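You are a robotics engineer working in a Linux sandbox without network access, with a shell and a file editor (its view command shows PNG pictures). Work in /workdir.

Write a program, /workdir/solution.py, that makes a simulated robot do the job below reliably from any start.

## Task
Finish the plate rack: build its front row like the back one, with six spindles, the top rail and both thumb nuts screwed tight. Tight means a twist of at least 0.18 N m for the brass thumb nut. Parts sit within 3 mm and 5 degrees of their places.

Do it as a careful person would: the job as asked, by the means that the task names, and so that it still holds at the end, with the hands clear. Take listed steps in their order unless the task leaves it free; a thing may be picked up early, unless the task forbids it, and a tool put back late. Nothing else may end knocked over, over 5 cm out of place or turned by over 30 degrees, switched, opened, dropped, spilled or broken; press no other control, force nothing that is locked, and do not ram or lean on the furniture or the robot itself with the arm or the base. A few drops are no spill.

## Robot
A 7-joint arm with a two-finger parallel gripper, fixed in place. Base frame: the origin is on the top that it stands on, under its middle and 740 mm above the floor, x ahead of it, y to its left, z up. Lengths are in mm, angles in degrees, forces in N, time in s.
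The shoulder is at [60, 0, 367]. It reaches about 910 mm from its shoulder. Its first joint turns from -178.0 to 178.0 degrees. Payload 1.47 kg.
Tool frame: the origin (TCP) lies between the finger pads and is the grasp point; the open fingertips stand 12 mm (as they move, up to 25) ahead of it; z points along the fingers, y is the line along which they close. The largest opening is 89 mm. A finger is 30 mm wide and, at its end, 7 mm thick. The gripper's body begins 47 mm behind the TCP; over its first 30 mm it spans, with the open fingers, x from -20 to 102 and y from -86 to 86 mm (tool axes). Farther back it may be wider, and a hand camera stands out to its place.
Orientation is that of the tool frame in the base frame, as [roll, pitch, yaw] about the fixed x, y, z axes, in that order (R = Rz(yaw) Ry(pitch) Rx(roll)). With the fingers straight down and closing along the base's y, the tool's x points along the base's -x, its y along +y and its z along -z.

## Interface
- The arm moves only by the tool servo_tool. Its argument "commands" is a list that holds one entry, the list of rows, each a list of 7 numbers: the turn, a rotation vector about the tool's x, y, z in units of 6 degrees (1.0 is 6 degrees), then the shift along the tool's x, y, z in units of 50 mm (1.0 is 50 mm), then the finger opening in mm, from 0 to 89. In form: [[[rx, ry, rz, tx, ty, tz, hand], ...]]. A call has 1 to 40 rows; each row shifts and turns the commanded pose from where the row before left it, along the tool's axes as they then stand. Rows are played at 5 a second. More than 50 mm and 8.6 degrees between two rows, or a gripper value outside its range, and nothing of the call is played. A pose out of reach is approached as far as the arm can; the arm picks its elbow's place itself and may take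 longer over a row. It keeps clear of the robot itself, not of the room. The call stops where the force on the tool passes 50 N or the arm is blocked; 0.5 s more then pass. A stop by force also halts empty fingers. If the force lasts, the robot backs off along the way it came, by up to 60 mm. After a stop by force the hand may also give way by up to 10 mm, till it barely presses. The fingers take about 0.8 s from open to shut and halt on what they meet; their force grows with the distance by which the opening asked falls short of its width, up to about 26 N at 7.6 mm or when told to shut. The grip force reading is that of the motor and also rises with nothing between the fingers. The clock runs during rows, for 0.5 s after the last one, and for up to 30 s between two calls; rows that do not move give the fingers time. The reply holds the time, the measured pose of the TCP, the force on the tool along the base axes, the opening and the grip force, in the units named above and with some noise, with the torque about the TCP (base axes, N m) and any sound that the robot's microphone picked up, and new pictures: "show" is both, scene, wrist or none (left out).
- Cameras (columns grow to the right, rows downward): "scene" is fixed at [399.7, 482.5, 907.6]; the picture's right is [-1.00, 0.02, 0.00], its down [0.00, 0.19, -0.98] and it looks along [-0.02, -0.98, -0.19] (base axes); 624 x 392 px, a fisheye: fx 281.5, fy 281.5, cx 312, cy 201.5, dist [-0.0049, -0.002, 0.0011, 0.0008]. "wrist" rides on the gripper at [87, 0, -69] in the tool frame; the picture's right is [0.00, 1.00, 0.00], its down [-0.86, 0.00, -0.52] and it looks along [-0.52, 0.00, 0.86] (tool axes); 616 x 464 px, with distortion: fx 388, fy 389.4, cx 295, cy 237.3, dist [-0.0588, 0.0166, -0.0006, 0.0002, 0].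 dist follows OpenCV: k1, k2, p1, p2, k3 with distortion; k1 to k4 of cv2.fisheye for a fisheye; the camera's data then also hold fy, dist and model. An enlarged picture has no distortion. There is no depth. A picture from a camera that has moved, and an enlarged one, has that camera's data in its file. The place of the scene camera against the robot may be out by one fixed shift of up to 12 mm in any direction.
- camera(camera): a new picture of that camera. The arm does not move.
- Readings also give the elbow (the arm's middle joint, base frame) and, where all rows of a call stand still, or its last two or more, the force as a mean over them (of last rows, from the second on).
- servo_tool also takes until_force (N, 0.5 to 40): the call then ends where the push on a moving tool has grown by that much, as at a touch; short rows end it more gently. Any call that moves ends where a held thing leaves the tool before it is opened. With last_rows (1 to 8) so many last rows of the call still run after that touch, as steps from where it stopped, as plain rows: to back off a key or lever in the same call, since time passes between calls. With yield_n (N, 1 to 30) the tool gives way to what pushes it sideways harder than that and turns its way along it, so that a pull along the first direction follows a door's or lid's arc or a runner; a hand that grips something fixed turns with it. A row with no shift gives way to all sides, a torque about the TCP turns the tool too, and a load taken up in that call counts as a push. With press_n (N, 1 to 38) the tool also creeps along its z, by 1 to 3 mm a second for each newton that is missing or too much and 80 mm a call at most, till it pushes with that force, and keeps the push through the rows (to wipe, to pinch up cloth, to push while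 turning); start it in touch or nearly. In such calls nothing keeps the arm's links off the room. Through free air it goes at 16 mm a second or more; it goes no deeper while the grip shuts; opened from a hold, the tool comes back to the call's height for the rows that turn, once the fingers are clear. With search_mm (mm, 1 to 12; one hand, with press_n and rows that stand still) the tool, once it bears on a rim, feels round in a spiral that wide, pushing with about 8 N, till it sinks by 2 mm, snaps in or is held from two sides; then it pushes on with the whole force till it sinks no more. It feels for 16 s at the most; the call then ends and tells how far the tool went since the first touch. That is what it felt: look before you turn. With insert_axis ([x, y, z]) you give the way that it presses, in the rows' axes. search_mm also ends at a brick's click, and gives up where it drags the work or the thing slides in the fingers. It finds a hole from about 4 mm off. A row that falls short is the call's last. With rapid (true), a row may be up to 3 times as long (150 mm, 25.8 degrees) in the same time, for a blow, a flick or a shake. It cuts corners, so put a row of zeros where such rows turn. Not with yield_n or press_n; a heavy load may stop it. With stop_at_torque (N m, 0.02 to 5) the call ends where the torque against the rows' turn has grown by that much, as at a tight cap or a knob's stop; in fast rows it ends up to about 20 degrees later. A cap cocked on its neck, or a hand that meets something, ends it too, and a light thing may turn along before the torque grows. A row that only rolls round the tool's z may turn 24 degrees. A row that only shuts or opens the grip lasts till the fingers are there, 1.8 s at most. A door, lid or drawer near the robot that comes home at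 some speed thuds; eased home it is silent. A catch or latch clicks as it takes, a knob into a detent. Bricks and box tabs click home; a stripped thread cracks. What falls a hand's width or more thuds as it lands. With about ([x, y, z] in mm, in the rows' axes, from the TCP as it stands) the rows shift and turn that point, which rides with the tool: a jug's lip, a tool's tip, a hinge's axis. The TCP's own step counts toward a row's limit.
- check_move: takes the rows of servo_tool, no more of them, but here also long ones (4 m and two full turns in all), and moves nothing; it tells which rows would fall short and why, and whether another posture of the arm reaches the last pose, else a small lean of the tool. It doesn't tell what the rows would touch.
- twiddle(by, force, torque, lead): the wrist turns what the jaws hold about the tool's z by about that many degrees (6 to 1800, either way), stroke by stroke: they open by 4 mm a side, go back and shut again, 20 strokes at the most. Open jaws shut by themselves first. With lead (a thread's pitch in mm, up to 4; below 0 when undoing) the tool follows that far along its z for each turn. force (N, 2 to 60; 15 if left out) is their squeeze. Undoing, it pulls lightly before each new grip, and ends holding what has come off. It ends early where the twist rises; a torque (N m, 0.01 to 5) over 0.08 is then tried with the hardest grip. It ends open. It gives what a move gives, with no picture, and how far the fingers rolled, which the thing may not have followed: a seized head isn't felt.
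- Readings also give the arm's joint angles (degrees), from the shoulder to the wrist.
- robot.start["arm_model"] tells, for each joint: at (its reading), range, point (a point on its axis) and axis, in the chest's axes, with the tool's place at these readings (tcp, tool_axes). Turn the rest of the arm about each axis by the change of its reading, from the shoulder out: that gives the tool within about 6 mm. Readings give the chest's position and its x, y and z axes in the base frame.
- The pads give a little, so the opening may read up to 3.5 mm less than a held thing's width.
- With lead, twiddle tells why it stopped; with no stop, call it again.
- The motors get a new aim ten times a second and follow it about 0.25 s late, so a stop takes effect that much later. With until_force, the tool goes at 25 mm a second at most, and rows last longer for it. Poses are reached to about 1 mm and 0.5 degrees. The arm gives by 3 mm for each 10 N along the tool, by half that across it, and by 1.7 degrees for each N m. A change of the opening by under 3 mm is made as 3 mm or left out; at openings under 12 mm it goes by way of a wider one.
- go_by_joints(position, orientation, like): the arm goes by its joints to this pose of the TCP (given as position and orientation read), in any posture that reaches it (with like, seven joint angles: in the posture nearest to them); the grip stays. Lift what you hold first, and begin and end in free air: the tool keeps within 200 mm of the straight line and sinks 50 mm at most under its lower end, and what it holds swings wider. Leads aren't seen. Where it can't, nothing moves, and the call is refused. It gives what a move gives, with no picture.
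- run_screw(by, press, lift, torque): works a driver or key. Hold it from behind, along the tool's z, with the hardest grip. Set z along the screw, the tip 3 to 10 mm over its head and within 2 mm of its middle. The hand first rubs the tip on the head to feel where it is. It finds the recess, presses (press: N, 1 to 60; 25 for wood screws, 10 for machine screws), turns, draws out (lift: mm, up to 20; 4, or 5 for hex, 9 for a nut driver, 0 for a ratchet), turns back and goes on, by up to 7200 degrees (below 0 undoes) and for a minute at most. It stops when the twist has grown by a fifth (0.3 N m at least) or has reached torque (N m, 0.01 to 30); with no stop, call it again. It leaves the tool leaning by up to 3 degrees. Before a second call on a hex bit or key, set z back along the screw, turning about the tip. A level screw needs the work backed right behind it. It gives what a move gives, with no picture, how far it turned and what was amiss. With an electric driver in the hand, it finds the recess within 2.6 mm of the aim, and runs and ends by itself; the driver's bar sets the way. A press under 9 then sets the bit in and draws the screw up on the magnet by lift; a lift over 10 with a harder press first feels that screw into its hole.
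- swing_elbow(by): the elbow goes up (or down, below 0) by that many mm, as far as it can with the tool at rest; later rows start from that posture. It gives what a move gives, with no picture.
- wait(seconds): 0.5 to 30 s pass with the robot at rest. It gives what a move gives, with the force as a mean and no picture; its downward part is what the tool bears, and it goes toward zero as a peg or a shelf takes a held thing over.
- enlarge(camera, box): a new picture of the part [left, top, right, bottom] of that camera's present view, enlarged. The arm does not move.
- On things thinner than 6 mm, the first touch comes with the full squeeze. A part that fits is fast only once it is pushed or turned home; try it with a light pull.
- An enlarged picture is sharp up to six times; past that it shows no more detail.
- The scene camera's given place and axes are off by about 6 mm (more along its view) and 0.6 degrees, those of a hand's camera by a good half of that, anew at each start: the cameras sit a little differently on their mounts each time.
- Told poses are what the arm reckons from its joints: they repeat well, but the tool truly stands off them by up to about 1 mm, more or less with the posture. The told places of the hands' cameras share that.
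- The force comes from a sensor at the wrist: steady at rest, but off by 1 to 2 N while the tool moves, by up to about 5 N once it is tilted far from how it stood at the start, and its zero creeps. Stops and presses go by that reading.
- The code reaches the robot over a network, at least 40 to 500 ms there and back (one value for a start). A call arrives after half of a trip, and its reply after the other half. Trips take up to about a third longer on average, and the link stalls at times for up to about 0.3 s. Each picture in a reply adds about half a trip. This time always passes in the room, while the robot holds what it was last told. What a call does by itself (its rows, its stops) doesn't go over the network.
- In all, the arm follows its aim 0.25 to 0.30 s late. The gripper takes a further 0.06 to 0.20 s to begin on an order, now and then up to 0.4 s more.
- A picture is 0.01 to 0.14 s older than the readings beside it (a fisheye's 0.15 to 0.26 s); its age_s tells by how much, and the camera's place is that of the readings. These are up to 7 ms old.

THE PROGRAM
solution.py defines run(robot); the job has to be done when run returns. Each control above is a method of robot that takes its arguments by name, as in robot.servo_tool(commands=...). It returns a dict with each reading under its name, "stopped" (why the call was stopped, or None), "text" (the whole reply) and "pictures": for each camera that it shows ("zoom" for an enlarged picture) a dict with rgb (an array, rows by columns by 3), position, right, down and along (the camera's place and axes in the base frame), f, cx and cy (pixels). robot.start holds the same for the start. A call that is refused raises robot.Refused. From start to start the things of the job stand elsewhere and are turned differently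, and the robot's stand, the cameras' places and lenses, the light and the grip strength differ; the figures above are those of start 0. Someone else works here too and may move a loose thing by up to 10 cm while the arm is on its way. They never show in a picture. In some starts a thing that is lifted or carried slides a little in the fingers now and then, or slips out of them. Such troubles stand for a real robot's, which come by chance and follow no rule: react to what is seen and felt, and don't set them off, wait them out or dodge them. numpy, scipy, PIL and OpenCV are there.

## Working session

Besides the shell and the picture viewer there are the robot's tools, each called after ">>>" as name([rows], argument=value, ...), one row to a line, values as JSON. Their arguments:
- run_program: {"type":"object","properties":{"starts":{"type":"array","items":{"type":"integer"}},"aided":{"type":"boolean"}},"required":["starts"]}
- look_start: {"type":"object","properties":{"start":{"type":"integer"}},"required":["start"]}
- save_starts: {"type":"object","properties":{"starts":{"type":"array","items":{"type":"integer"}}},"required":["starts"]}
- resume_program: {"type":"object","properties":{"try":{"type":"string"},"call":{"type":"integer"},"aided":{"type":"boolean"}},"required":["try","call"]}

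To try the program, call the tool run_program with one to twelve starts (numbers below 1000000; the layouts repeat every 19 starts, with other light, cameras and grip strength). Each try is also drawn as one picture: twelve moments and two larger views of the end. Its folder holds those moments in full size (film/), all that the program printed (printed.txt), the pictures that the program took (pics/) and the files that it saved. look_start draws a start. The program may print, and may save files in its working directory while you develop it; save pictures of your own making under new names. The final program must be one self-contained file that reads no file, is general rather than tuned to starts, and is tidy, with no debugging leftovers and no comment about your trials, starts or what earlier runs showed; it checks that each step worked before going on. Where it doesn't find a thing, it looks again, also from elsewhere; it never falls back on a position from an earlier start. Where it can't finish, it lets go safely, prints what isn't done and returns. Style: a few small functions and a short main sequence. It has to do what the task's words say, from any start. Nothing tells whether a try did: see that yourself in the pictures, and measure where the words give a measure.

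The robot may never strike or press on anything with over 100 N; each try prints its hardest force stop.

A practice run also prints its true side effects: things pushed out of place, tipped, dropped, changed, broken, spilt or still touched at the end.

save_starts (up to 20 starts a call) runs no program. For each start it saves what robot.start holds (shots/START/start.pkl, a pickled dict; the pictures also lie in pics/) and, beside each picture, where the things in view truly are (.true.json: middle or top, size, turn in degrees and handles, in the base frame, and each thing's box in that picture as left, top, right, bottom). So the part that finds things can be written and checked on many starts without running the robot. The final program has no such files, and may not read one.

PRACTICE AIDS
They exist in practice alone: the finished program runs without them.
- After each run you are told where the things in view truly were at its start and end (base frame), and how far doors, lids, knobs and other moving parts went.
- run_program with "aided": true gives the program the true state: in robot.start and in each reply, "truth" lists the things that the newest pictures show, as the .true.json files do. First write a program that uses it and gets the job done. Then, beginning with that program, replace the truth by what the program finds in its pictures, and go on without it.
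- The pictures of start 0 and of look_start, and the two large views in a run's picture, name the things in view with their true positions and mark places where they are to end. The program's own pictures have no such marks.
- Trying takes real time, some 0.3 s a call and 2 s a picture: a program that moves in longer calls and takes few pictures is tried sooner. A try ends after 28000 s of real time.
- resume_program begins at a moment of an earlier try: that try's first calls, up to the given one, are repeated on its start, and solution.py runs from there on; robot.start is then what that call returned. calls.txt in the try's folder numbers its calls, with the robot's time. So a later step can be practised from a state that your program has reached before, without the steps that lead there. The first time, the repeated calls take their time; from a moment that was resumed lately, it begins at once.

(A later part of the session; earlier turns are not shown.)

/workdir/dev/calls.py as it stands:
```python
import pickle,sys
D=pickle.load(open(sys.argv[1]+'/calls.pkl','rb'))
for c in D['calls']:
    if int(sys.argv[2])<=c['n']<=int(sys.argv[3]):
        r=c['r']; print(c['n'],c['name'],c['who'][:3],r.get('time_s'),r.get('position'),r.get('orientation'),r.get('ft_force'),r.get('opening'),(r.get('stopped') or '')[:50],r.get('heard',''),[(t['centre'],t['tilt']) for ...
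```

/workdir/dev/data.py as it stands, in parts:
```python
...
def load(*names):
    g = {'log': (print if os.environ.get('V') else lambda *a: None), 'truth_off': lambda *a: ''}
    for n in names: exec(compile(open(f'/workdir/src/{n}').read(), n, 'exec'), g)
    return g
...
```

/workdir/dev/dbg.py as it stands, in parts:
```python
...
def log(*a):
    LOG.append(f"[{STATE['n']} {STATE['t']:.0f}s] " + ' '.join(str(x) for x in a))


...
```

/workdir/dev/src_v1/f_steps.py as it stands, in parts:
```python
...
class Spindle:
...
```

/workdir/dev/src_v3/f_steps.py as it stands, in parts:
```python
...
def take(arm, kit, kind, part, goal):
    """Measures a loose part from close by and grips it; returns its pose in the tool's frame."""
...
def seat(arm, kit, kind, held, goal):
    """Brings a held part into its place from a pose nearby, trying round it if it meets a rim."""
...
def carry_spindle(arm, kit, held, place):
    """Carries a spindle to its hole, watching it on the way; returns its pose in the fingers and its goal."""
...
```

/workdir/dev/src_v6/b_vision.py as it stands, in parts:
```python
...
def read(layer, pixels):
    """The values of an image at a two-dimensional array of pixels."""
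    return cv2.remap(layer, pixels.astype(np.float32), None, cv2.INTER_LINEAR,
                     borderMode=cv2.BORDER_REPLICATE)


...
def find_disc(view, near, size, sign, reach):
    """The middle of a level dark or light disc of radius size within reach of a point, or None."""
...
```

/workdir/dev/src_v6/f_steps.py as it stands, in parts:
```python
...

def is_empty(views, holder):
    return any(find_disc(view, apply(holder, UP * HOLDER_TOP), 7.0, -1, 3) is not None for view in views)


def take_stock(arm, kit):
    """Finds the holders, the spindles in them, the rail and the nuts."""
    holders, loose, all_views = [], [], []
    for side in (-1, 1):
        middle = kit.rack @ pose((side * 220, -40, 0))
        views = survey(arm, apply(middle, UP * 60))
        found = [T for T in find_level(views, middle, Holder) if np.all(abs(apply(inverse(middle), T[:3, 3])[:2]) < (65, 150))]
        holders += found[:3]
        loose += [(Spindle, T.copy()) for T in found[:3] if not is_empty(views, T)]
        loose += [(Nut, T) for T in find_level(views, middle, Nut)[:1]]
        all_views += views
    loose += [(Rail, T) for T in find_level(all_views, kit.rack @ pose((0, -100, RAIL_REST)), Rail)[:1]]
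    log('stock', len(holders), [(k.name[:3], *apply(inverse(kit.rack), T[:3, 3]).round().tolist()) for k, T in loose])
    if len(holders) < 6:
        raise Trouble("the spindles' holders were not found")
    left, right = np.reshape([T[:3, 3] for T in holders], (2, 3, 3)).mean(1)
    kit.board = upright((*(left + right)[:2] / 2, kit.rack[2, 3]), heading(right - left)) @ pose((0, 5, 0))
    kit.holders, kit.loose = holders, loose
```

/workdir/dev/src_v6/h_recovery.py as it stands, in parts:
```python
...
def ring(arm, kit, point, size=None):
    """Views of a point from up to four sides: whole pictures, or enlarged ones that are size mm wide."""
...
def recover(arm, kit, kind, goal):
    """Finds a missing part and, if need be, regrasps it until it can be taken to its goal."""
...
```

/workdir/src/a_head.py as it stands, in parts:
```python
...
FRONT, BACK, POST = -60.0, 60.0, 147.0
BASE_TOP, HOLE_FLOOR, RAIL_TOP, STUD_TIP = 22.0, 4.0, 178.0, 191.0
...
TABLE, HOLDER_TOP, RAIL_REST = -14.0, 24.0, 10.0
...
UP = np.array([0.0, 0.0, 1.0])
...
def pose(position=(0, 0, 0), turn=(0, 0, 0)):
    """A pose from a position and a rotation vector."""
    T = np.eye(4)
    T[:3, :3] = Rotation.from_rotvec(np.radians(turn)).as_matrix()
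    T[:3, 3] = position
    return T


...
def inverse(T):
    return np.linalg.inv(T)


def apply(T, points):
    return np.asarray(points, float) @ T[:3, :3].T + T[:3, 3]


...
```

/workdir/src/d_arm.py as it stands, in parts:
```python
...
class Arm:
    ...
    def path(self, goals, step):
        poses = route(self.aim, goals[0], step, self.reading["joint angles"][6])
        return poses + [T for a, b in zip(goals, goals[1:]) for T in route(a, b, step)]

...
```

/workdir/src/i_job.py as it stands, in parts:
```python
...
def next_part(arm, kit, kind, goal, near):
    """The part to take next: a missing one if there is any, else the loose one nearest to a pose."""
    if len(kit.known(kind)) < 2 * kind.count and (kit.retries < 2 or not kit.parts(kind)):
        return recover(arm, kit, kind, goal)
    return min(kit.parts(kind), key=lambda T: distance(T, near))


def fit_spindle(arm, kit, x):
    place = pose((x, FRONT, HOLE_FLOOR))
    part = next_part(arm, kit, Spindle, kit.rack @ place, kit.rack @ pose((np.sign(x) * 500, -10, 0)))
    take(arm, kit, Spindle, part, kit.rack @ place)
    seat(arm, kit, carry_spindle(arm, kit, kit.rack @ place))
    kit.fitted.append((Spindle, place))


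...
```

```bash
cd /workdir; cat src/i_job.py dev/dbg.py dev/build.sh dev/resume.py
```

```text
# ---------------------------------------------------------------- the job

def next_part(arm, kit, kind, goal, near):
    """The part to take next: a missing one if there is any, else the loose one nearest to a pose."""
    if len(kit.known(kind)) < 2 * kind.count and (kit.retries < 2 or not kit.parts(kind)):
        return recover(arm, kit, kind, goal)
    return min(kit.parts(kind), key=lambda T: distance(T, near))


def fit_spindle(arm, kit, x):
    place = pose((x, FRONT, HOLE_FLOOR))
    part = next_part(arm, kit, Spindle, kit.rack @ place, kit.rack @ pose((np.sign(x) * 500, -10, 0)))
    take(arm, kit, Spindle, part, kit.rack @ place)
    seat(arm, kit, carry_spindle(arm, kit, kit.rack @ place))
    kit.fitted.append((Spindle, place))


def put_on_top(arm, kit, kind, place):
    """Takes the rail or a nut up and over the rack and seats it."""
    recheck_rack(arm, kit)
    goal = kit.rack @ place
    take(arm, kit, kind, next_part(arm, kit, kind, goal, goal), goal)
    goal = choose_put(arm, kit, goal)
    arm.lift(arm.part[2, 3] + kind.hover)
    arm.move(overhead(kit, arm.aim), arm.bringing(stand_off(kit, kind, goal)), step=25)
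    seen = seat(arm, kit, goal)
    kit.fitted.append((kind, pose(apply(inverse(kit.rack), seen[:3, 3]))))


def screw_down(arm, kit):
    """Screws the nut that was put on last down until it is tight, and then gives it a firm last twist."""
    nut, travel = kit.rack @ kit.fitted[-1][1], STUD_TIP - NUT_LEAD_IN - RAIL_TOP
    tools = turned(pointing_down(apply(nut, UP * (FINGERTIP + 4)), 0), Nut.symmetry)
    tool = tools[np.argmin(awkwardness(raised(tools, 4), kit, Nut.opening) + (posture(tools)[2][2] / 60) ** 2)]
    arm.opening = Nut.opening
    arm.move(raised(tool, 34))
    for _ in range(6):
        arm.place(raised(tool, -min(kit.wound, travel)))
        tight, rolled = arm.screw(1800, TIGHT_TORQUE)
        kit.wound += rolled / 360 * THREAD_PITCH
        if tight:
            break
    else:
        raise Trouble("the thumb nut does not get tight")
    if kit.wound < 0.8 * travel:
        raise Trouble("the thumb nut jams before it is down")
    arm.place(raised(tool, -travel))
    arm.screw(240, FINAL_TORQUE)
    kit.wound = 0.0


def persist(arm, kit, step, *details):
    """Does a step and lifts the hand clear; after a trouble it frees the hand and tries again."""
    for kit.retries in range(ATTEMPTS):
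        try:
            if kit.retries:
                recheck_rack(arm, kit)
            step(arm, kit, *details)
            return rise(arm, kit)
        except Trouble as trouble:
            print(f"Trouble: {trouble}.")
            log('TROUBLE', trouble, apply(inverse(kit.rack), arm.tool[:3, 3]).round(), odd_things())
            let_go(arm, kit)
    raise Trouble(f"{ATTEMPTS} attempts failed")


def run(robot):
    steps = [("finding the parts", take_stock)]
    steps += [(f"spindle {k + 1}", fit_spindle, ROW[k]) for k in (2, 1, 0, 3, 4, 5)]
    steps += [("the top rail", put_on_top, Rail, pose((0, FRONT, RAIL_TOP - RAIL_HEIGHT)))]
    for side, x in (("first", -POST), ("second", POST)):
        steps += [(f"putting on the {side} nut", put_on_top, Nut, pose((x, FRONT, STUD_TIP - NUT_LEAD_IN))),
                  (f"tightening the {side} nut", screw_down)]
    arm = Arm(robot)
    try:
        kit = locate_rack(arm)
        while steps:
            persist(arm, kit, *steps[0][1:])
            steps.pop(0)
        recheck_rack(arm, kit)
        print("The front row is built and both thumb nuts are tight.")
    except (Trouble, robot.Refused) as trouble:
        print(f"Stopped, because {trouble}. Not done: {', '.join(step[0] for step in steps)}.")


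# ================================================================ development wrapper
import pickle, traceback
np.set_printoptions(precision=1, suppress=True, linewidth=200)
LOG, CALLS, STATE = [], [], {'truth': [], 'n': 0, 't': 0}
NAMES = {'spindle': 'maple spindle', 'top rail': 'walnut top rail', 'thumb nut': 'brass thumb nut'}


def log(*a):
    LOG.append(f"[{STATE['n']} {STATE['t']:.0f}s] " + ' '.join(str(x) for x in a))


def truth_off(kind, T):
    c = apply(T, (0, 0, kind.size[2] / 2))
    ts = [t for t in STATE['truth'] if t['name'] == NAMES[kind.name]]
    if not ts: return ''
    t = min(ts, key=lambda t: np.linalg.norm(t['centre'] - c))
    return f"true-seen {t['centre'] - c} tilt {t['tilt']}"


def snapshot():
    def plain(v):
        if isinstance(v, type): return '@' + v.__name__
        if isinstance(v, (list, tuple)): return type(v)(plain(x) for x in v)
        if isinstance(v, dict): return {plain(a): plain(b) for a, b in v.items()}
        return v
    return plain(vars(STATE['kit'])) if 'kit' in STATE else None


def restore(robot, blob):
    import base64
    def live(v):
        if isinstance(v, str) and v[:1] == '@': return globals()[v[1:]]
        if isinstance(v, (list, tuple)): return type(v)(live(x) for x in v)
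        if isinstance(v, dict): return {live(a): live(b) for a, b in v.items()}
        return v
    state, correction, mount = pickle.loads(base64.b64decode(blob))
    arm = Arm(robot); arm.correction = correction; arm.mount = mount
    arm.opening = 0 if arm.reading['finger_force'] > 8 else arm.reading['opening']
    kit = Kit(state['rack']); vars(kit).update(live(state))
    return arm, kit


class Spy:
    def __init__(s, robot):
        s.robot, s.start, s.Refused = robot, robot.start, robot.Refused
        if 'wrist' not in s.start.get('pictures', {}):
            s.start = dict(robot.wait(seconds=0.5), pictures=robot.camera(camera='wrist')['pictures'])
        s.note('start', {}, s.start)

    def note(s, name, k, r):
        if r.get('truth'):
            STATE['truth'] = r['truth']
        STATE['t'] = r.get('time_s', STATE['t'])
        import sys
        f, who = sys._getframe(2), []
        while f and f.f_code.co_name != 'run':
            who.append(f.f_code.co_name); f = f.f_back
        CALLS.append(dict(n=STATE['n'], name=name, who=who, args={a: b for a, b in k.items() if a != 'commands'},
                          r={a: b for a, b in r.items() if a != 'pictures'}, kit=snapshot(),
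                          pics={c: {a: b for a, b in p.items() if a != 'rgb'} for c, p in r.get('pictures', {}).items()}))
        odd = {a: str(b)[:150] for a, b in r.items() if a == 'heard' or ('out of reach' in a and name != 'swing_elbow') or 'rolled' in a or 'went since' in a}
        if odd or (r.get('stopped') and ('until_force' not in k or 'left' in r['stopped'])) or name == 'twiddle':
            log('  !', name, who[:3], (r.get('stopped') or '')[:90], odd, r.get('position'), r.get('opening'), r.get('joint angles') if 'reach' in str(odd) else '')

    def __getattr__(s, name):
        def call(**k):
            r = getattr(s.robot, name)(**k)
            STATE['n'] += 1
            s.note(name, k, r)
            return r
        return call


_run, _Arm, _Kit = run, Arm, Kit


class Arm(_Arm):
    def __init__(s, robot):
        super().__init__(robot); STATE['arm'] = s


class Kit(_Kit):
    def __init__(s, rack):
        super().__init__(rack); STATE['kit'] = s


def odd_things():
    R = inverse(STATE['kit'].rack)
    return [(t['name'].split()[-1], apply(R, t['centre']).round().tolist(), round(wrapped(t['yaw'] + heading(R[:3, 0]))), t['tilt']) for t in STATE['truth'] if t['name'] in NAMES.values()
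            and (t['tilt'] > 2 or 'spindle' not in t['name'] or min(abs(abs(apply(R, t['centre'])[0]) - 240), abs(apply(R, t['centre'])[1] + 60)) > 8)]


def run(robot):
    spy = Spy(robot)
    try:
        _run(spy)
    except Exception as e:
        log('EXC', traceback.format_exc()[-500:])
        print(LOG[-1].strip().split('\n')[-1][:150])
    open('log.txt', 'w').write('\n'.join(LOG) + '\n')
    pickle.dump(dict(calls=CALLS, correction=STATE['arm'].correction, mount=STATE['arm'].mount, extra=STATE.get('extra')), open('calls.pkl', 'wb'))
    print('end', STATE['n'], STATE['t'])
#!/bin/sh
cd /workdir; cat src/*.py "$@" dev/dbg.py > solution.py; python -m py_compile solution.py && wc -l solution.py
"""usage: resume.py run call 'statements' -> builds a solution.py that goes on from that call"""
import sys,pickle,base64,subprocess,glob
run=glob.glob('/workdir/runs/'+sys.argv[1])[0]; D=pickle.load(open(run+'/calls.pkl','rb')); n=int(sys.argv[2])
c=[c for c in D['calls'] if c['n']==n][0]
blob=base64.b64encode(pickle.dumps((c.get('kit') or D['kit'],D['correction'],D['mount']))).decode()
body=''.join('    '+l+'\n' for l in sys.argv[3].split('\n'))
open('/workdir/dev/_resume.py','w').write(f'\n\ndef run(robot):\n    arm, kit = restore(robot, "{blob}")\n{body}')
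subprocess.run(['/workdir/dev/build.sh',*sys.argv[4:],'dev/_resume.py']); print(run,c['who'],c['name'])
```

```bash
cd /workdir; ls runs | tail -8; sed -n 1,60p runs/042_start125/log.txt | cut -c1-220; python dev/calls.py runs/042_start125 58 72
```

```text
040_start132
041_start132
042_start116
042_start122
042_start125
042_start130
042_start132
042_start134
[15 29s] calib [12, 11, 11, 11, 11] 0.07 [ 2.6  1.8 12.4] [0.  0.1 0.5]
[22 39s] level Holder [(0.85, 0.68), (0.77, 0.66), (0.84, 0.66), (0.29, 0.45), (0.29, 0.45)]
[22 39s] level Nut [(0.97, 0.7)]
[29 50s] level Holder [(0.27, 0.7), (0.88, 0.68), (0.86, 0.66), (0.9, 0.66), (0.01, 0.51)]
[29 50s] level Nut [(0.96, 0.74)]
[29 50s] level Rail [(0.85, 0.19), (0.25, 0.17), (0.26, 0.16), (0.22, 0.13), (0.19, 0.1)]
[29 50s] stock 6 [('spi', -243.0, 38.0, -0.0), ('spi', -239.0, -32.0, -0.0), ('spi', -234.0, -102.0, -0.0), ('thu', -229.0, -177.0, 0.0), ('spi', 236.0, 70.0, -0.0), ('spi', 245.0, -69.0, -0.0), ('spi', 241.0, 0.0, -0.0)
[32 56s] option spindle 0 0.37 r 740.0 lean 12.0 roll -0.0 at [ -7.   4. 131.] span 616.0 [ 2. 51. -8.]
[36 62s] hover spindle 0.65 [-1.3  0.1  0. ]
[61 93s] held spindle 0.7 [0.7] [ 0.5 -0.  -0.1] true-seen [-0.5  0.1  1.2] tilt 0
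[62 93s] socket 0.93 [-0.1 -0.5 -0. ]
[65 102s] lowered spindle True -0.2 [-0.4, 0.3, 1.0]
[68 105s] confirm spindle 0.72 [ 3.  -4.4  0.1] true-seen [-1.7  2.4  0.3] tilt 2
[68 105s] TROUBLE the spindle does not sit in its place [-21. -60. 227.] [('rail', [12.0, -166.0, 19.0], 4, 0), ('nut', [-228.0, -176.0, 8.0], 4, 0)]
[71 109s] recheck marks 10
[71 109s] recheck 10 0.08 [-0.1  0.2  0. ] [ 0.  0. -0.]
[84 128s] search spindle [-243.   38.    0.] 4 []
[97 148s] search spindle [-215.  -76.    0.] 4 [[-281.0, -186.0, -26.0], [-281.0, -184.0, -28.0], [-281.0, -184.0, -27.0], [-288.0, -92.0, -16.0]]
[111 170s] fallen spindle 0.23 0.13 tilt 12.4 true-seen [-49.1 -82.2 129.5] tilt 0
[124 193s] fallen spindle 0.19 0.12 tilt 9.7 true-seen [-58.1  10.2  90. ] tilt 0
[138 217s] search spindle [224. -46.   0.] 4 []
[153 240s] search spindle [  4. -61.   0.] 4 [[-22.0, -58.0, 91.0], [-22.0, -58.0, 91.0], [-22.0, -58.0, 91.0], [-22.0, -58.0, 91.0]]
[169 264s] fallen spindle 0.46 0.28 tilt 2.2 true-seen [-0.8  0.5 -1.5] tilt 2
[182 286s] fallen spindle 0.32 0.12 tilt 80.5 true-seen [-47.6 -36.5  78.5] tilt 0
[195 309s] search spindle [-203. -255.    0.] 4 []
[209 330s] search spindle [ 236. -226.    0.] 4 [[350.0, -108.0, -58.0], [353.0, -107.0, -64.0], [279.0, -90.0, 68.0]]
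[223 350s] fallen spindle 0.22 0.07 tilt 28.8 true-seen [100.1 -42.7 142.9] tilt 0
[237 373s] fallen spindle 0.25 0.17 tilt 27.3 true-seen [ 43.8 -22.3  32.8] tilt 0
[253 401s] search spindle [  16. -240.    0.] 4 [[-15.0, -166.0, 113.0], [-15.0, -166.0, 113.0], [-15.0, -166.0, 112.0], [-15.0, -166.0, 113.0]]
[268 423s] fallen spindle 0.24 0.13 tilt 89.8 true-seen [  -0.7 -113.   -17.1] tilt 2
[280 446s] search spindle [-226.   84.    0.] 4 [[-425.0, 161.0, 9.0], [-290.0, 12.0, 67.0]]
[293 468s] fallen spindle 0.32 0.18 tilt 85.2 true-seen [-177.9  198.1   64.8] tilt 0
[306 492s] fallen spindle 0.24 0.14 tilt 90.3 true-seen [-51.7  34.3  35.4] tilt 0
[322 517s] search spindle [213. 114.   0.] 4 [[260.0, 7.0, -157.0]]
[338 541s] fallen spindle 0.14 0.12 tilt 20.0 true-seen [ 22.   15.2 260.5] tilt 0
[354 567s] search spindle [-7. 99.  0.] 4 [[-292.0, 14.0, 4.0], [-22.0, -57.0, 93.0]]
[367 588s] fallen spindle 0.31 0.21 tilt 88.9 true-seen [-52.3  42.3  93.2] tilt 0
[367 588s] TROUBLE the spindle was not found [-196.   27.  245.] [('rail', [12.0, -166.0, 19.0], 4, 0), ('nut', [-228.0, -177.0, 8.0], 4, 0), ('nut', [251.0, -145.0, 8.0], 4, 0)]
[371 598s] recheck marks 10
[371 598s] recheck 10 0.08 [ 0.1 -0.2  0. ] [ 0.  0. -0.]
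[373 600s] option spindle 0 0.12 r 701.0 lean 12.0 roll 0.0 at [ -7.   4. 131.] span 576.0 [ 0. 43. -2.]
[376 605s] hover spindle 0.61 [-1.1  0.2  0. ]
[398 631s] held spindle 0.78 [0.6] [ 0.3 -0.  -0.7] true-seen [-1.   0.2 -0.3] tilt 0
[399 631s] socket 0.58 [-0.3 -0.  -0. ]
[405 641s] lowered spindle True 17.2 [-1.7, -2.8, 1.6]
[409 644s] SLID 2 [ 0.   0.  -5.2] [41. 41. 50.] [ 9.6 -0.3 -5.1] true-seen [-0.7  0.2  6.4] tilt 4
[410 644s] held spindle 0.58 [0.5] [-0.3 -0.1 -0.6] true-seen [-0.6  0.1  7. ] tilt 4
[411 649s] felt 6.0
[414 651s] felt spindle [52. 51. 54.] 5.2 [ 0.8  0.2 -0.9] true-seen [-1.4  0.6  1.6] tilt 4
[418 654s] held spindle 0.67 [0.6] [ 0.1 -0.  -0.7] true-seen [-0.7  0.5  2.7] tilt 1
[419 654s] socket 0.6 [-5.2  7.   0. ]
[425 665s] lowered spindle True 16.2 [-0.5, -0.7, 1.4]
[426 667s] lowered spindle True 16.2 [-0.5, -0.8, 1.9]
[430 670s] held spindle 0.72 [0.6] [-2.2 -0.1  1.1] true-seen [ 0.2 -0.2  1. ] tilt 1
[431 670s] socket 0.55 [-9.4 12.5  0. ]
[437 680s] lowered spindle True 17.3 [-0.8, -0.4, 1.7]
[441 684s] held spindle 0.7 [0.6] [0.1 0.3 0.3] true-seen [-1.  -0.6  1.3] tilt 0
[442 688s] felt 0.9
[445 689s] felt spindle [62. 63. 62.] 1.2 [-0.2  0.2  0. ] true-seen [-0.8  0.4  0.8] tilt 1
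[446 689s] socket 0.06 [-0.9  0.7  0. ]
58 enlarge ['zoom', 'see_gap', 'watch_spindle'] None None None None None   []
59 servo_tool ['play', 'move', 'carry_spindle'] 92.6 [440.3, -319.0, 205.5] [179.8, -12.2, -62.1] [-0.4, 0.0, 0.0] 12.0   []
60 enlarge ['zoom', 'see_gap', 'watch_spindle'] None None None None None   []
61 enlarge ['zoom', 'measure_spindle', 'measure_held'] None None None None None   []
62 enlarge ['zoom', 'measure_socket', 'seat'] None None None None None   []
63 servo_tool ['play', 'move', 'place'] 95.3 [452.1, -311.7, 196.1] [179.8, -12.2, -62.1] [-0.7, 0.1, 0.2] 12.0   []
64 servo_tool ['play', 'move', 'place'] 96.6 [451.5, -309.8, 196.2] [179.8, -12.2, -62.1] [-0.3, 0.2, 0.7] 12.0   []
65 servo_tool ['play', 'feel_down', 'lower_into'] 101.8 [451.3, -310.4, 174.1] [179.9, -12.2, -62.1] [-0.4, 0.3, 1.0] 12.0 stopped in row 22: the force on the tool changed b  []
66 servo_tool ['play', 'grip', 'release'] 103.3 [450.6, -309.9, 174.0] [179.9, -12.2, -62.1] [-0.2, 0.4, 0.5] 25.5   [([452.0, -312.0, 104.0], 2)]
67 servo_tool ['play', 'move', 'confirm'] 104.9 [451.1, -309.4, 240.5] [179.9, -12.1, -62.0] [-0.2, 0.2, 0.2] 25.5   [([452.0, -312.0, 104.0], 2)]
68 enlarge ['zoom', 'confirm', 'seat'] None None None None None   [([452.0, -312.0, 104.0], 2)]
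69 servo_tool ['play', 'move', 'rise'] 107.2 [451.4, -310.0, 260.3] [179.9, -12.1, -62.0] [-0.4, 0.5, 0.1] 25.5   [([452.0, -312.0, 104.0], 2)]
70 servo_tool ['play', 'move', 'look_from'] 109.4 [400.3, -361.2, 387.1] [-179.9, -30.7, -46.8] [-0.4, 0.1, 0.4] 88.8   [([452.0, -312.0, 104.0], 2)]
71 camera ['look', 'look_from', 'recheck_rack'] None None None None None   [([452.0, -312.0, 104.0], 2)]
72 check_move ['can_reach', 'ring', 'search'] None None None None None   [([452.0, -312.0, 104.0], 2)]
```

```bash
cd /workdir; cat dev/data.py dev/show.py dev/calls.py dev/lg.sh; grep -h "confirm spindle" runs/04[0-2]*/log.txt | cut -c1-150 | head -70
```

```text
import pickle, glob, sys, os, time, numpy as np, cv2
np.set_printoptions(precision=2, suppress=True, linewidth=190)
def load(*names):
    g = {'log': (print if os.environ.get('V') else lambda *a: None), 'truth_off': lambda *a: ''}
    for n in names: exec(compile(open(f'/workdir/src/{n}').read(), n, 'exec'), g)
    return g
SRC = sorted(os.path.basename(f) for f in glob.glob('/workdir/src/*.py'))
G = load(*SRC); globals().update({k: v for k, v in G.items() if not k.startswith('__')})
class Shot: pass
def shots(run, who=None):
    D = pickle.load(open(f'{run}/calls.pkl', 'rb')); last = None; truth = []; out = []
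    names = sorted((f for f in glob.glob(f'{run}/pics/*.png') if 'scene' not in f), key=lambda f: int(os.path.basename(f).split('_')[0]))
    ns = [c['n'] for c in D['calls'] if c['name'] != 'start' and set(c['pics']) - {'scene'}]
    files = dict(zip(ns[::-1], names[::-1]))
    for c in D['calls']:
        if 'position' in c['r']: last = c['r']
        if c['r'].get('truth'): truth = c['r']['truth']
        for cam, p in c['pics'].items():
            if cam == 'scene' or c['name'] == 'start' or (who and not any(w in c['who'] for w in who)): continue
            s = Shot(); s.n, s.who, s.cam, s.r, s.truth, s.run = c['n'], c['who'], cam, last, truth, run
            s.file = files[c['n']]
            s.tool = pose(last['position']); s.tool[:3, :3] = Rotation.from_euler('xyz', last['orientation'], degrees=True).as_matrix()
            told = camera_pose(p); told[:3, 3] = (s.tool @ D['mount'])[:3, 3]
            s.load = lambda p=p, s=s, told=told: View(dict(p, rgb=cv2.imread(s.file)[..., ::-1]), told, D['correction'], s.r['opening'] if s.cam == 'wrist' else np.inf)
            out.append(s)
    return out
def true(s, name):
    return [t for t in s.truth if t['name'] == {'s': 'maple spindle', 'r': 'walnut top rail', 'n': 'brass thumb nut', 'k': 'plate rack'}[name]]
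def foot(t): return upright((*t['centre'][:2], t['foot_top_z'][0]), t['yaw'])
def draw(view, T, outline, im=None, k=1, col=(0, 255, 0)):
    if im is None: im = cv2.resize(np.clip(view.rgb, 0, 255).astype(np.uint8), None, fx=k, fy=k, interpolation=cv2.INTER_CUBIC)
    if T is not None:
        for p in (view.project(apply(T, outline[0])) + .5) * k - .5: cv2.circle(im, tuple(int(v * 16) for v in np.clip(p, -9999, 9999)), 16, col, -1, cv2.LINE_AA, 4)
    return im
def sheet(ims, cols, w=616, h=464, out='/workdir/pics/m.png'):
    M = np.zeros((h * ((len(ims) + cols - 1) // cols), w * cols, 3), np.uint8)
    for i, im in enumerate(ims):
        k = min(w / im.shape[1], h / im.shape[0]); im = cv2.resize(np.clip(im, 0, 255).astype(np.uint8), None, fx=k, fy=k, interpolation=cv2.INTER_AREA)[:h, :w]
        M[i // cols * h:i // cols * h + im.shape[0], i % cols * w:i % cols * w + im.shape[1]] = im
    cv2.imwrite(out, M[..., ::-1])
def label(im, t):
    im = np.ascontiguousarray(np.clip(im, 0, 255).astype(np.uint8)); cv2.putText(im, t, (4, int(im.shape[0] / 18)), 0, im.shape[0] / 600, (255, 0, 255), max(1, im.shape[0] // 250)); return im
import sys; sys.path.insert(0,'dev')
from data import *
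ims=[]
for a in sys.argv[1:]:
    run,ns=a.split(':'); S={s.n:s for s in shots(glob.glob('runs/'+run)[0])}
    ims+=[label(S[k].load().rgb,f"{run} {k}") for n in ns.split(",") for k in [min(S,key=lambda k:abs(k-int(n)))]]
sheet(ims,4,w=460,h=345)
import pickle,sys
D=pickle.load(open(sys.argv[1]+'/calls.pkl','rb'))
for c in D['calls']:
    if int(sys.argv[2])<=c['n']<=int(sys.argv[3]):
        r=c['r']; print(c['n'],c['name'],c['who'][:3],r.get('time_s'),r.get('position'),r.get('orientation'),r.get('ft_force'),r.get('opening'),(r.get('stopped') or '')[:50],r.get('heard',''),[(t['centre'],t['tilt']) for t in r.get('truth',[]) if t['tilt']])
#!/bin/sh
# usage: lg.sh run [pattern]
for d in /workdir/runs/$1*; do echo "== $d"; grep -E "${2:-SLID|EXC|Trouble|Error|!|HIGH|then|AFTER| at }" $d/log.txt | grep -v "twiddle" | cut -c1-${W:-200} | tail -${N:-14}; done
[67 103s] confirm spindle 0.82 [-1.2 -0.7  0.1] true-seen [-0.3 -0.5  0.3] tilt 0
[104 151s] confirm spindle 0.8 [-1.  -0.5  0.1] true-seen [0.1 0.5 0.3] tilt 0
[139 196s] confirm spindle 0.81 [-0.7 -0.6  0.1] true-seen [-0.4 -0.7  0.3] tilt 0
[177 245s] confirm spindle 0.8 [-0.7 -0.3  0.1] true-seen [0.1 0.4 0.4] tilt 0
[212 292s] confirm spindle 0.76 [-0.9 -0.1  0.1] true-seen [-0.5  0.4  0.4] tilt 0
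[246 337s] confirm spindle 0.76 [-0.3 -1.   0.1] true-seen [-0.5  0.1  0.4] tilt 0
[68 108s] confirm spindle 0.77 [-0.1  0.4  0. ] true-seen [-1.   0.2 -0.5] tilt 0
[106 159s] confirm spindle 0.84 [-1.2 -0.4  0.1] true-seen [-0.3  0.8 -0.5] tilt 0
[145 212s] confirm spindle 0.86 [-1.4 -0.3  0.1] true-seen [ 0.5  0.7 -0.5] tilt 0
[186 268s] confirm spindle 0.77 [-1.4  0.3  0.1] true-seen [-0.6  0.4 -0.5] tilt 0
[225 322s] confirm spindle 0.75 [-0.8  0.6  0.1] true-seen [-0.9  0.1 -0.5] tilt 0
[262 373s] confirm spindle 0.77 [-1.7 -0.5  0.1] true-seen [-0.7 -0.1 -0.5] tilt 1
[68 105s] confirm spindle 0.72 [ 3.  -4.4  0.1] true-seen [-1.7  2.4  0.3] tilt 2
[67 96s] confirm spindle 0.79 [-0.6  0.5  0.1] true-seen [ 0.6  0.8 -0. ] tilt 0
[105 143s] confirm spindle 0.84 [-0.6  0.9  0.1] true-seen [ 1.1  0.7 -0. ] tilt 0
[138 182s] confirm spindle 0.77 [ 0.  -0.6  0.1] true-seen [ 0.9  0.9 -0. ] tilt 0
[173 224s] confirm spindle 0.88 [-0.8  0.3  0.1] true-seen [ 1.1  0.9 -0. ] tilt 0
[212 272s] confirm spindle 0.77 [-0.1  0.   0. ] true-seen [-0.2  1.  -0. ] tilt 0
[243 310s] confirm spindle 0.81 [-0.3  0.3  0. ] true-seen [ 0.7  0.9 -0. ] tilt 0
[67 106s] confirm spindle 0.76 [-0.7  0.7  0.1] true-seen [1.  1.1 1.2] tilt 0
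[105 158s] confirm spindle 0.77 [-0.4  0.1  0.1] true-seen [0.9 1.4 1.2] tilt 0
[139 204s] confirm spindle 0.77 [-0.5 -0.4  0.1] true-seen [1.2 2.  1.2] tilt 0
[180 260s] confirm spindle 0.73 [-0.1  0.3  0.1] true-seen [1.3 1.4 1.2] tilt 0
[214 306s] confirm spindle 0.72 [-0.1  0.2  0.1] true-seen [1.  1.4 1.2] tilt 0
[251 357s] confirm spindle 0.71 [-0.2 -1.3  0.1] true-seen [1.3 1.  1.2] tilt 0
[67 104s] confirm spindle 0.53 [-2.  -0.4  0. ] true-seen [ 0.9  1.8 -0.1] tilt 0
[106 158s] confirm spindle 0.54 [-0.9 -0.1  0. ] true-seen [-0.2  1.3 -0. ] tilt 0
[138 203s] confirm spindle 0.49 [ 0.8 -0.2 -0. ] true-seen [-0.7  1.2 -0. ] tilt 0
[173 254s] confirm spindle 0.55 [-1.1 -0.1  0. ] true-seen [ 0.7  1.4 -0. ] tilt 0
[208 304s] confirm spindle 0.42 [ 0.1  4.8 -0. ] true-seen [-0.1 -1.7 -0. ] tilt 2
```

```bash
cd /workdir; grep -n -E "confirm|TROUBLE|lowered top" runs/031_start100/log.txt | cut -c1-170; python dev/calls.py runs/031_start100 182 330 | awk '{print $1,$2,$3,$4,$5, $(NF-3),$(NF-2),$(NF-1),$NF}' | awk 'NR%8==1'
```

```text
13:[73 102s] confirm spindle 0.85 [-0.3  0.7  0.1] true-seen [ 0.2  0.1 -0.2] tilt 0
19:[115 152s] confirm spindle 0.84 [-0.2  0.3  0.1] true-seen [ 0.1  0.4 -0.2] tilt 0
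25:[147 190s] confirm spindle 0.76 [-1.   1.4  0.1] true-seen [ 0.9  0.1 -0.3] tilt 0
31:[184 235s] confirm spindle 0.8 [ 3.8 -4.   0.1] true-seen [-1.7  2.9 -0.2] tilt 2
32:[184 235s] TROUBLE the spindle does not sit in its place [ 26. -64. 226.] [('rail', [1.0, -156.0, 19.0], 0, 0), ('nut', [-239.0, -150.0, 8.0], 0, 0), ('nut', [241.0, -
47:[322 439s] confirm spindle 0.85 [-0.2  0.8  0.1] true-seen [ 0.1 -0.2 -0.2] tilt 0
53:[357 481s] confirm spindle 0.76 [ 0.  -0.3  0. ] true-seen [-0.1  0.6 -0.2] tilt 0
59:[392 523s] confirm spindle 0.81 [-0.2  1.   0. ] true-seen [ 0.5  0.3 -0.2] tilt 0
66:[407 550s] TROUBLE the fingers are empty [ -7. -60. 233.] [('rail', [-24.0, -136.0, 19.0], 0, 0), ('nut', [-239.0, -150.0, 8.0], 0, 0), ('nut', [241.0, -151.0, 8.0], 0
76:[459 637s] lowered top rail True 27.3 [-0.7, 0.8, -0.5]
77:[460 639s] lowered top rail True 27.0 [-3.5, 1.2, 1.1]
78:[461 641s] lowered top rail True 26.2 [0.1, 0.5, -1.8]
80:[470 654s] lowered top rail True 25.2 [-1.6, 0.8, -0.8]
81:[471 660s] lowered top rail False -3.0 [-2.5, 2.8, 8.7]
83:[479 672s] lowered top rail True 26.0 [-0.8, 0.9, 0.1]
84:[480 673s] lowered top rail True 25.7 [-0.6, 1.0, 0.1]
85:[481 676s] lowered top rail True 25.3 [-1.1, 1.2, 0.6]
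87:[486 688s] lowered top rail True -3.3 [0.1, 0.6, 0.0]
88:[489 691s] confirm top rail 0.55 [ 1.  -0.  -0.4] true-seen [-0.2  0.6  0.2] tilt 0
96:[518 734s] confirm thumb nut 0.92 [ 0.  -0.1  0.1] true-seen [-0.2  1.5 -0.3] tilt 0
107:[548 984s] TROUBLE the fingers are empty [148. -62. 243.] [('rail', [1.0, -60.0, 169.0], 0, 0), ('nut', [-146.0, -60.0, 186.0], -20, 0), ('nut', [278.0, -182.0, 8.0],
114:[588 1037s] TROUBLE the thumb nut is out of reach [ 401. -124.  244.] [('rail', [0.0, -60.0, 169.0], 0, 0), ('nut', [-147.0, -61.0, 186.0], -20, 0), ('nut', [278.0, -
121:[625 1090s] TROUBLE the thumb nut is out of reach [ 400. -124.  245.] [('rail', [0.0, -60.0, 169.0], 0, 0), ('nut', [-147.0, -61.0, 186.0], -20, 0), ('nut', [277.0, -
128:[664 1144s] TROUBLE the thumb nut is out of reach [ 400. -123.  245.] [('rail', [0.0, -60.0, 169.0], 0, 0), ('nut', [-147.0, -61.0, 186.0], -20, 0), ('nut', [278.0, -
135:[704 1200s] TROUBLE the thumb nut is out of reach [ 400. -123.  246.] [('rail', [0.0, -61.0, 169.0], 0, 0), ('nut', [-147.0, -61.0, 186.0], -20, 0), ('nut', [277.0, -
142:[743 1254s] TROUBLE the thumb nut is out of reach [ 400. -124.  246.] [('rail', [0.0, -61.0, 169.0], 0, 0), ('nut', [-147.0, -61.0, 186.0], -20, 0), ('nut', [277.0, -
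182 servo_tool ['play', 'play', 'grip'] [([382.0, -273.0, 104.0], 2)]
190 camera ['look', 'ring', 'search'] [([382.0, -273.0, 104.0], 2)]
198 servo_tool ['play', 'play', 'move'] [([382.0, -273.0, 104.0], 2)]
206 swing_elbow ['level_elbow', 'ring', 'search'] [([382.0, -273.0, 104.0], 2)]
214 swing_elbow ['level_elbow', 'ring', 'search'] [([382.0, -273.0, 104.0], 2)]
222 swing_elbow ['level_elbow', 'ring', 'search'] [([382.0, -273.0, 104.0], 2)]
230 swing_elbow ['level_elbow', 'ring', 'search'] [([382.0, -273.0, 104.0], 2)]
238 swing_elbow ['level_elbow', 'ring', 'search'] [([382.0, -273.0, 104.0], 2)]
246 camera ['look', 'ring', 'search'] [([382.0, -273.0, 104.0], 2)]
254 check_move ['can_reach', 'ring', 'search'] [([382.0, -273.0, 104.0], 2)]
262 servo_tool ['play', 'play', 'move'] [([382.0, -273.0, 104.0], 2)]
270 servo_tool ['play', 'play', 'move'] [([382.0, -273.0, 104.0], 2)]
278 check_move ['can_reach', 'ring', 'search'] [([382.0, -273.0, 104.0], 2)]
286 check_move ['can_reach', 'ring', 'search'] [([382.0, -273.0, 104.0], 2)]
294 servo_tool ['play', 'play', 'move'] [([382.0, -273.0, 104.0], 2)]
302 servo_tool ['play', 'play', 'grip'] [([382.0, -273.0, 104.0], 2)]
310 servo_tool ['play', 'play', 'move'] 0.5, -0.4] 12.0 []
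318 servo_tool ['play', 'play', 'move'] 0.5, -0.2] 12.0 []
326 servo_tool ['play', 'play', 'move'] 0.6, -0.2] 29.6 []
```

```bash
cd /workdir; cat > dev/t60.py <<'E'
import pickle,glob,numpy as np,sys
sys.path.insert(0,'dev')
from data import apply,inverse
for run in sorted(glob.glob('runs/0[234]*')):
    try: D=pickle.load(open(run+'/calls.pkl','rb'))
    except Exception: continue
    ev={}
    for c in D['calls']:
        k=c.get('kit')
        if not k: continue
        R=inverse(k['rack'])
        for t in c['r'].get('truth',[]) or []:
            if t['name']=='maple spindle' and t['tilt']>=1:
                p=apply(R,t['centre'])
                if abs(p[1]+60)<8 and abs(p[0])<115 and abs(p[2]-90)<3:
                    ev.setdefault(int(round((p[0]+105)/42)),[]).append((c['n'],t['tilt'],c['who'][0:3]))
    for s,l in ev.items():
        l2=[e for e in l if e[1]>=2]
        if l2: print(run,s,len(l2),l2[0],l2[-1], 'of',len(D['calls']))
E
python dev/t60.py
```

```text
runs/022_start28 5 1 (219, 2, ['play', 'feel_down', 'lower_into']) (219, 2, ['play', 'feel_down', 'lower_into']) of 268
runs/022_start29 1 1 (101, 2, ['play', 'feel_down', 'lower_into']) (101, 2, ['play', 'feel_down', 'lower_into']) of 328
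runs/022_start29 4 1 (196, 2, ['play', 'feel_down', 'lower_into']) (196, 2, ['play', 'feel_down', 'lower_into']) of 328
runs/022_start29 5 1 (237, 3, ['play', 'feel_down', 'lower_into']) (237, 3, ['play', 'feel_down', 'lower_into']) of 328
runs/022_start30 4 1 (174, 2, ['play', 'feel_down', 'lower_into']) (174, 2, ['play', 'feel_down', 'lower_into']) of 298
runs/024_start35 1 1 (168, 2, ['play', 'feel_down', 'lower_into']) (168, 2, ['play', 'feel_down', 'lower_into']) of 415
runs/024_start35 0 40 (206, 2, ['play', 'grip', 'fit_spindle']) (245, 2, ['play', 'move', 'place']) of 415
runs/025_start2 4 1 (198, 2, ['play', 'feel_down', 'lower_into']) (198, 2, ['play', 'feel_down', 'lower_into']) of 223
runs/025_start23 4 4 (242, 2, ['play', 'feel_down', 'take']) (245, 2, ['play', 'move', 'rise']) of 246
runs/025_start26 4 1 (180, 2, ['play', 'feel_down', 'lower_into']) (180, 2, ['play', 'feel_down', 'lower_into']) of 281
runs/025_start5 4 1 (192, 2, ['play', 'feel_down', 'lower_into']) (192, 2, ['play', 'feel_down', 'lower_into']) of 277
runs/031_start100 3 122 (182, 2, ['play', 'play', 'grip']) (303, 2, ['zoom', 'see_gap', 'carry_spindle']) of 745
runs/031_start102 3 15 (249, 2, ['play', 'play', 'move']) (263, 2, ['play', 'play', 'feel_down']) of 1696
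runs/035_start130 4 1 (201, 2, ['play', 'feel_down', 'lower_into']) (201, 2, ['play', 'feel_down', 'lower_into']) of 377
runs/040_start132 5 47 (66, 2, ['play', 'move', 'confirm']) (238, 3, ['play', 'feel_down', 'lower_into']) of 386
runs/042_start122 4 1 (222, 2, ['play', 'feel_down', 'lower_into']) (222, 2, ['play', 'feel_down', 'lower_into']) of 429
runs/042_start122 5 1 (259, 2, ['play', 'feel_down', 'lower_into']) (259, 2, ['play', 'feel_down', 'lower_into']) of 429
runs/042_start125 2 361 (66, 2, ['play', 'grip', 'release']) (907, 6, ['play', 'move', 'place']) of 937
runs/042_start134 2 5 (581, 5, ['play', 'move', 'place']) (786, 5, ['play', 'move', 'place']) of 1373
runs/042_start134 1 5 (581, 5, ['play', 'move', 'place']) (786, 5, ['play', 'move', 'place']) of 1373
runs/042_start134 0 3 (581, 5, ['play', 'move', 'place']) (786, 5, ['play', 'move', 'place']) of 1373
runs/042_start134 3 6 (581, 5, ['play', 'move', 'place']) (878, 5, ['play', 'move', 'place']) of 1373
runs/042_start134 4 812 (206, 2, ['play', 'grip', 'release']) (1372, 2, ['play', 'move', 'rise']) of 1373
```

```bash
cd /workdir; grep -E "confirm|TROUBLE|lowered" runs/040_start132/log.txt | cut -c1-170 | head -30; echo; tail -n +1 runs/024_start35/log.txt | awk -F'[][ ]' '$2>200 && $2<270' | cut -c1-170
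```

```text
[21 387s] lowered top rail True 31.5 [-1.0, -0.4, 1.1]
[28 397s] lowered top rail True 30.5 [-0.7, -0.2, 0.4]
[33 404s] lowered top rail True 30.1 [-0.9, 0.3, 0.7]
[42 418s] lowered top rail True 15.9 [-0.8, -0.3, 0.5]
[43 420s] lowered top rail True 16.3 [-0.8, -1.1, 1.1]
[44 424s] lowered top rail False -5.0 [-1.3, 4.9, 2.7]
[54 445s] lowered top rail False -4.9 [-2.5, 1.1, 1.2]
[63 462s] lowered top rail True 4.4 [-0.9, -0.2, -1.0]
[64 465s] lowered top rail True -1.2 [-0.8, -0.3, 0.8]
[67 469s] confirm top rail 0.26 [-0.5 -1.5  0.2] true-seen [  53.2   69.6 -136.6] tilt 180
[67 469s] TROUBLE the top rail does not sit in its place [-126.  -60.  288.] [('rail', [-68.0, -7.0, 33.0], -8, 180), ('nut', [-256.0, -143.0, 9.0], 143, 0), ('nut', [239
[108 552s] lowered top rail True 13.1 [2.1, 0.4, -0.4]
[109 554s] lowered top rail True 12.3 [2.3, 0.0, -0.2]
[110 557s] lowered top rail True 6.8 [1.7, -0.4, 1.9]
[116 566s] lowered top rail True 26.4 [2.7, -0.4, -1.0]
[122 574s] lowered top rail True 27.9 [2.7, 0.4, -0.6]
[125 582s] lowered top rail True 6.4 [1.9, -0.2, -0.1]
[126 584s] lowered top rail True 5.4 [2.2, -0.3, -0.2]
[127 587s] lowered top rail True 5.5 [1.3, -0.3, 1.6]
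[133 595s] lowered top rail True 27.3 [2.3, 0.2, -0.9]
[139 607s] lowered top rail True 6.7 [1.8, 0.3, 0.5]
[140 609s] lowered top rail True 5.6 [3.4, 0.8, 0.8]
[141 612s] lowered top rail True 5.9 [1.6, -0.4, 1.3]
[145 621s] lowered top rail True 4.9 [1.9, 0.0, 0.6]
[146 623s] lowered top rail True 4.6 [1.9, -0.5, 0.5]
[147 626s] lowered top rail True 5.1 [0.7, -0.7, 2.1]
[151 635s] lowered top rail True 6.6 [2.1, 0.0, 0.0]
[152 637s] lowered top rail True 5.0 [1.4, -0.2, 1.0]
[153 640s] lowered top rail True 3.2 [1.6, -0.7, 1.7]
[187 698s] TROUBLE the arm was stopped: stopped in row 4: the force on the tool passed its limit at 50 N (the readings are from after the stop); the commanded pose is now

[205 295s] lowered spindle True -0.3 [0.6, 0.0, 0.5]
[207 298s] option spindle 0.01 r 330.0 lean 0.0 roll -0.0 x 2.0 span 258.0 [ 0. 32. -3.]
[211 303s] hover spindle 0.59 [-0.8  0.1  0.1]
[224 319s] SLID [ 0.   0.  -6.4] 0.44 [-14.4   0.2  -5.9] true-seen [7.5 1.1 6.9] tilt 0
[233 328s] tip [0.8]
[233 328s] held spindle 0.74 [-2.3 -0.6 -0.6] [-0.1  0.7  0. ] true-seen [1.8 1.4 7. ] tilt 0
[234 328s] socket 0.93 [-0.3 -0.1  0. ]
[240 341s] lowered spindle False -6.7 [0.1, -0.2, -0.3]
[243 343s] tip [0.8]
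[243 343s] held spindle 0.73 [-1.9  0.2 -0.3] [0.  0.7 0. ] true-seen [1.4 0.4 8.4] tilt 1
[244 343s] socket 0.93 [ 0.3 -0.  -0. ]
[246 348s] lowered spindle True 10.3 [-0.1, -0.4, 0.6]
[247 351s] lowered spindle True 9.4 [0.0, -0.5, -0.2]
[250 352s] SLID [0. 0. 4.] 0.63 [-1.8 -0.2  4.5] true-seen [0.7 0.5 3.7] tilt 1
[251 352s] tip [0.8]
[251 352s] held spindle 0.75 [-1.9 -0.3  4.4] [-0.1  1.2  0. ] true-seen [0.8 0.5 3.7] tilt 1
[252 352s] socket 0.94 [ 0.  -0.1  0. ]
[255 362s] lowered spindle True -3.4 [0.3, -0.5, 0.0]
[257 365s] option spindle 0.07 r 269.0 lean -12.0 roll 0.0 x 2.0 span 253.0 [ 1. 46.  3.]
[261 369s] hover spindle 0.59 [-0.1  0.2  0. ]
```

```bash
cd /workdir; cp -r src dev/src_v7; python - <<'E'
import re
p='src/f_steps.py'; s=open(p).read()
s=s.replace('''def is_empty(views, holder):
    return any(find_disc(view, apply(holder, UP * HOLDER_TOP), 7.0, -1, 3) is not None for view in views)
''','''def is_empty(views, mouth, size):
    """Whether any of the views shows a dark hole of radius size at a point."""
    return any(find_disc(view, mouth, size, -1, 3) is not None for view in views)
''')
s=s.replace("if not is_empty(views, T)]","if not is_empty(views, apply(T, UP * HOLDER_TOP), 7)]")
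open(p,'w').write(s)
p='src/i_job.py'; s=open(p).read()
s=s.replace('''def fit_spindle(arm, kit, x):
    place = pose((x, FRONT, HOLE_FLOOR))
    part = next_part(arm, kit, Spindle, kit.rack @ place, kit.rack @ pose((np.sign(x) * 500, -10, 0)))
    take(arm, kit, Spindle, part, kit.rack @ place)
    seat(arm, kit, carry_spindle(arm, kit, kit.rack @ place))
    kit.fitted.append((Spindle, place))
''','''def fit_spindle(arm, kit, x):
    """Sets a spindle into a hole. One that a failed attempt has left in or on that hole is taken first."""
    place = pose((x, FRONT, HOLE_FLOOR))
    goal = kit.rack @ place
    mouth = apply(goal, UP * (Spindle.sink - 0.5))
    if kit.retries and not is_empty(ring(arm, kit, mouth, 60), mouth, 6):
        log('HOLE FILLED')
        kit.suspect = goal
        part = goal if kit.retries % 2 else recover(arm, kit, Spindle, goal)
    else:
        part = next_part(arm, kit, Spindle, goal, kit.rack @ pose((np.sign(x) * 500, -10, 0)))
    take(arm, kit, Spindle, part, goal)
    seat(arm, kit, carry_spindle(arm, kit, goal))
    kit.fitted.append((Spindle, place))
''')
open(p,'w').write(s)
E
python dev/resume.py '042_start125' 69 'kit.retries = 1
recheck_rack(arm, kit)
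fit_spindle(arm, kit, ROW[2])
rise(arm, kit)
kit.retries = 1
fit_spindle(arm, kit, ROW[1])'
```

```text
1684 solution.py
/workdir/runs/042_start125 ['play', 'move', 'rise', 'let_go', 'persist'] servo_tool
```

>>> resume_program(try="042_start125", call=69, aided=true)

```text
start 125: the program ran to its end; ended at 136 s after 22 calls; force stops 0; side effects: none; picture: runs/043_start125/film.png
truly, at the start (base frame, mm): plate rack middle [427.0, -369.0, 111.0], turned 178.0 degrees; maple spindle middle [664.0, -275.0, 100.0], turned -178.0 degrees; maple spindle middle [667.0, -345.0, 100.0], turned -178.0 degrees; maple spindle middle [669.0, -415.0, 100.0], turned -178.0 degrees; maple spindle middle [184.0, -291.0, 100.0], turned -178.0 degrees; maple spindle middle [187.0, -361.0, 100.0], turned -178.0 degrees; maple spindle middle [189.0, -431.0, 100.0], turned -178.0 degrees; walnut top rail middle [422.0, -203.0, 33.0], turned -178.0 degrees; brass thumb nut middle [662.0, -200.0, 22.0], turned -178.0 degrees; plate rack kit board middle [426.0, -323.0, 19.0], turned -178.0 degrees
truly, at the end (base frame, mm): plate rack middle [427.0, -369.0, 111.0], turned 178.0 degrees; maple spindle middle [664.0, -275.0, 100.0], turned -178.0 degrees; maple spindle middle [667.0, -345.0, 100.0], turned -178.0 degrees; maple spindle middle [452.0, -312.0, 104.0], turned 148.0 degrees; maple spindle middle [184.0, -291.0, 100.0], turned -178.0 degrees; maple spindle middle [187.0, -361.0, 100.0], turned -178.0 degrees; maple spindle middle [189.0, -431.0, 100.0], turned -178.0 degrees; walnut top rail middle [422.0, -203.0, 33.0], turned -178.0 degrees; brass thumb nut middle [662.0, -200.0, 22.0], turned -178.0 degrees; plate rack kit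 board middle [426.0, -323.0, 19.0], turned -178.0 degrees
<run_path>.Trouble: the spindle is not where it was
end 20 135.3
```

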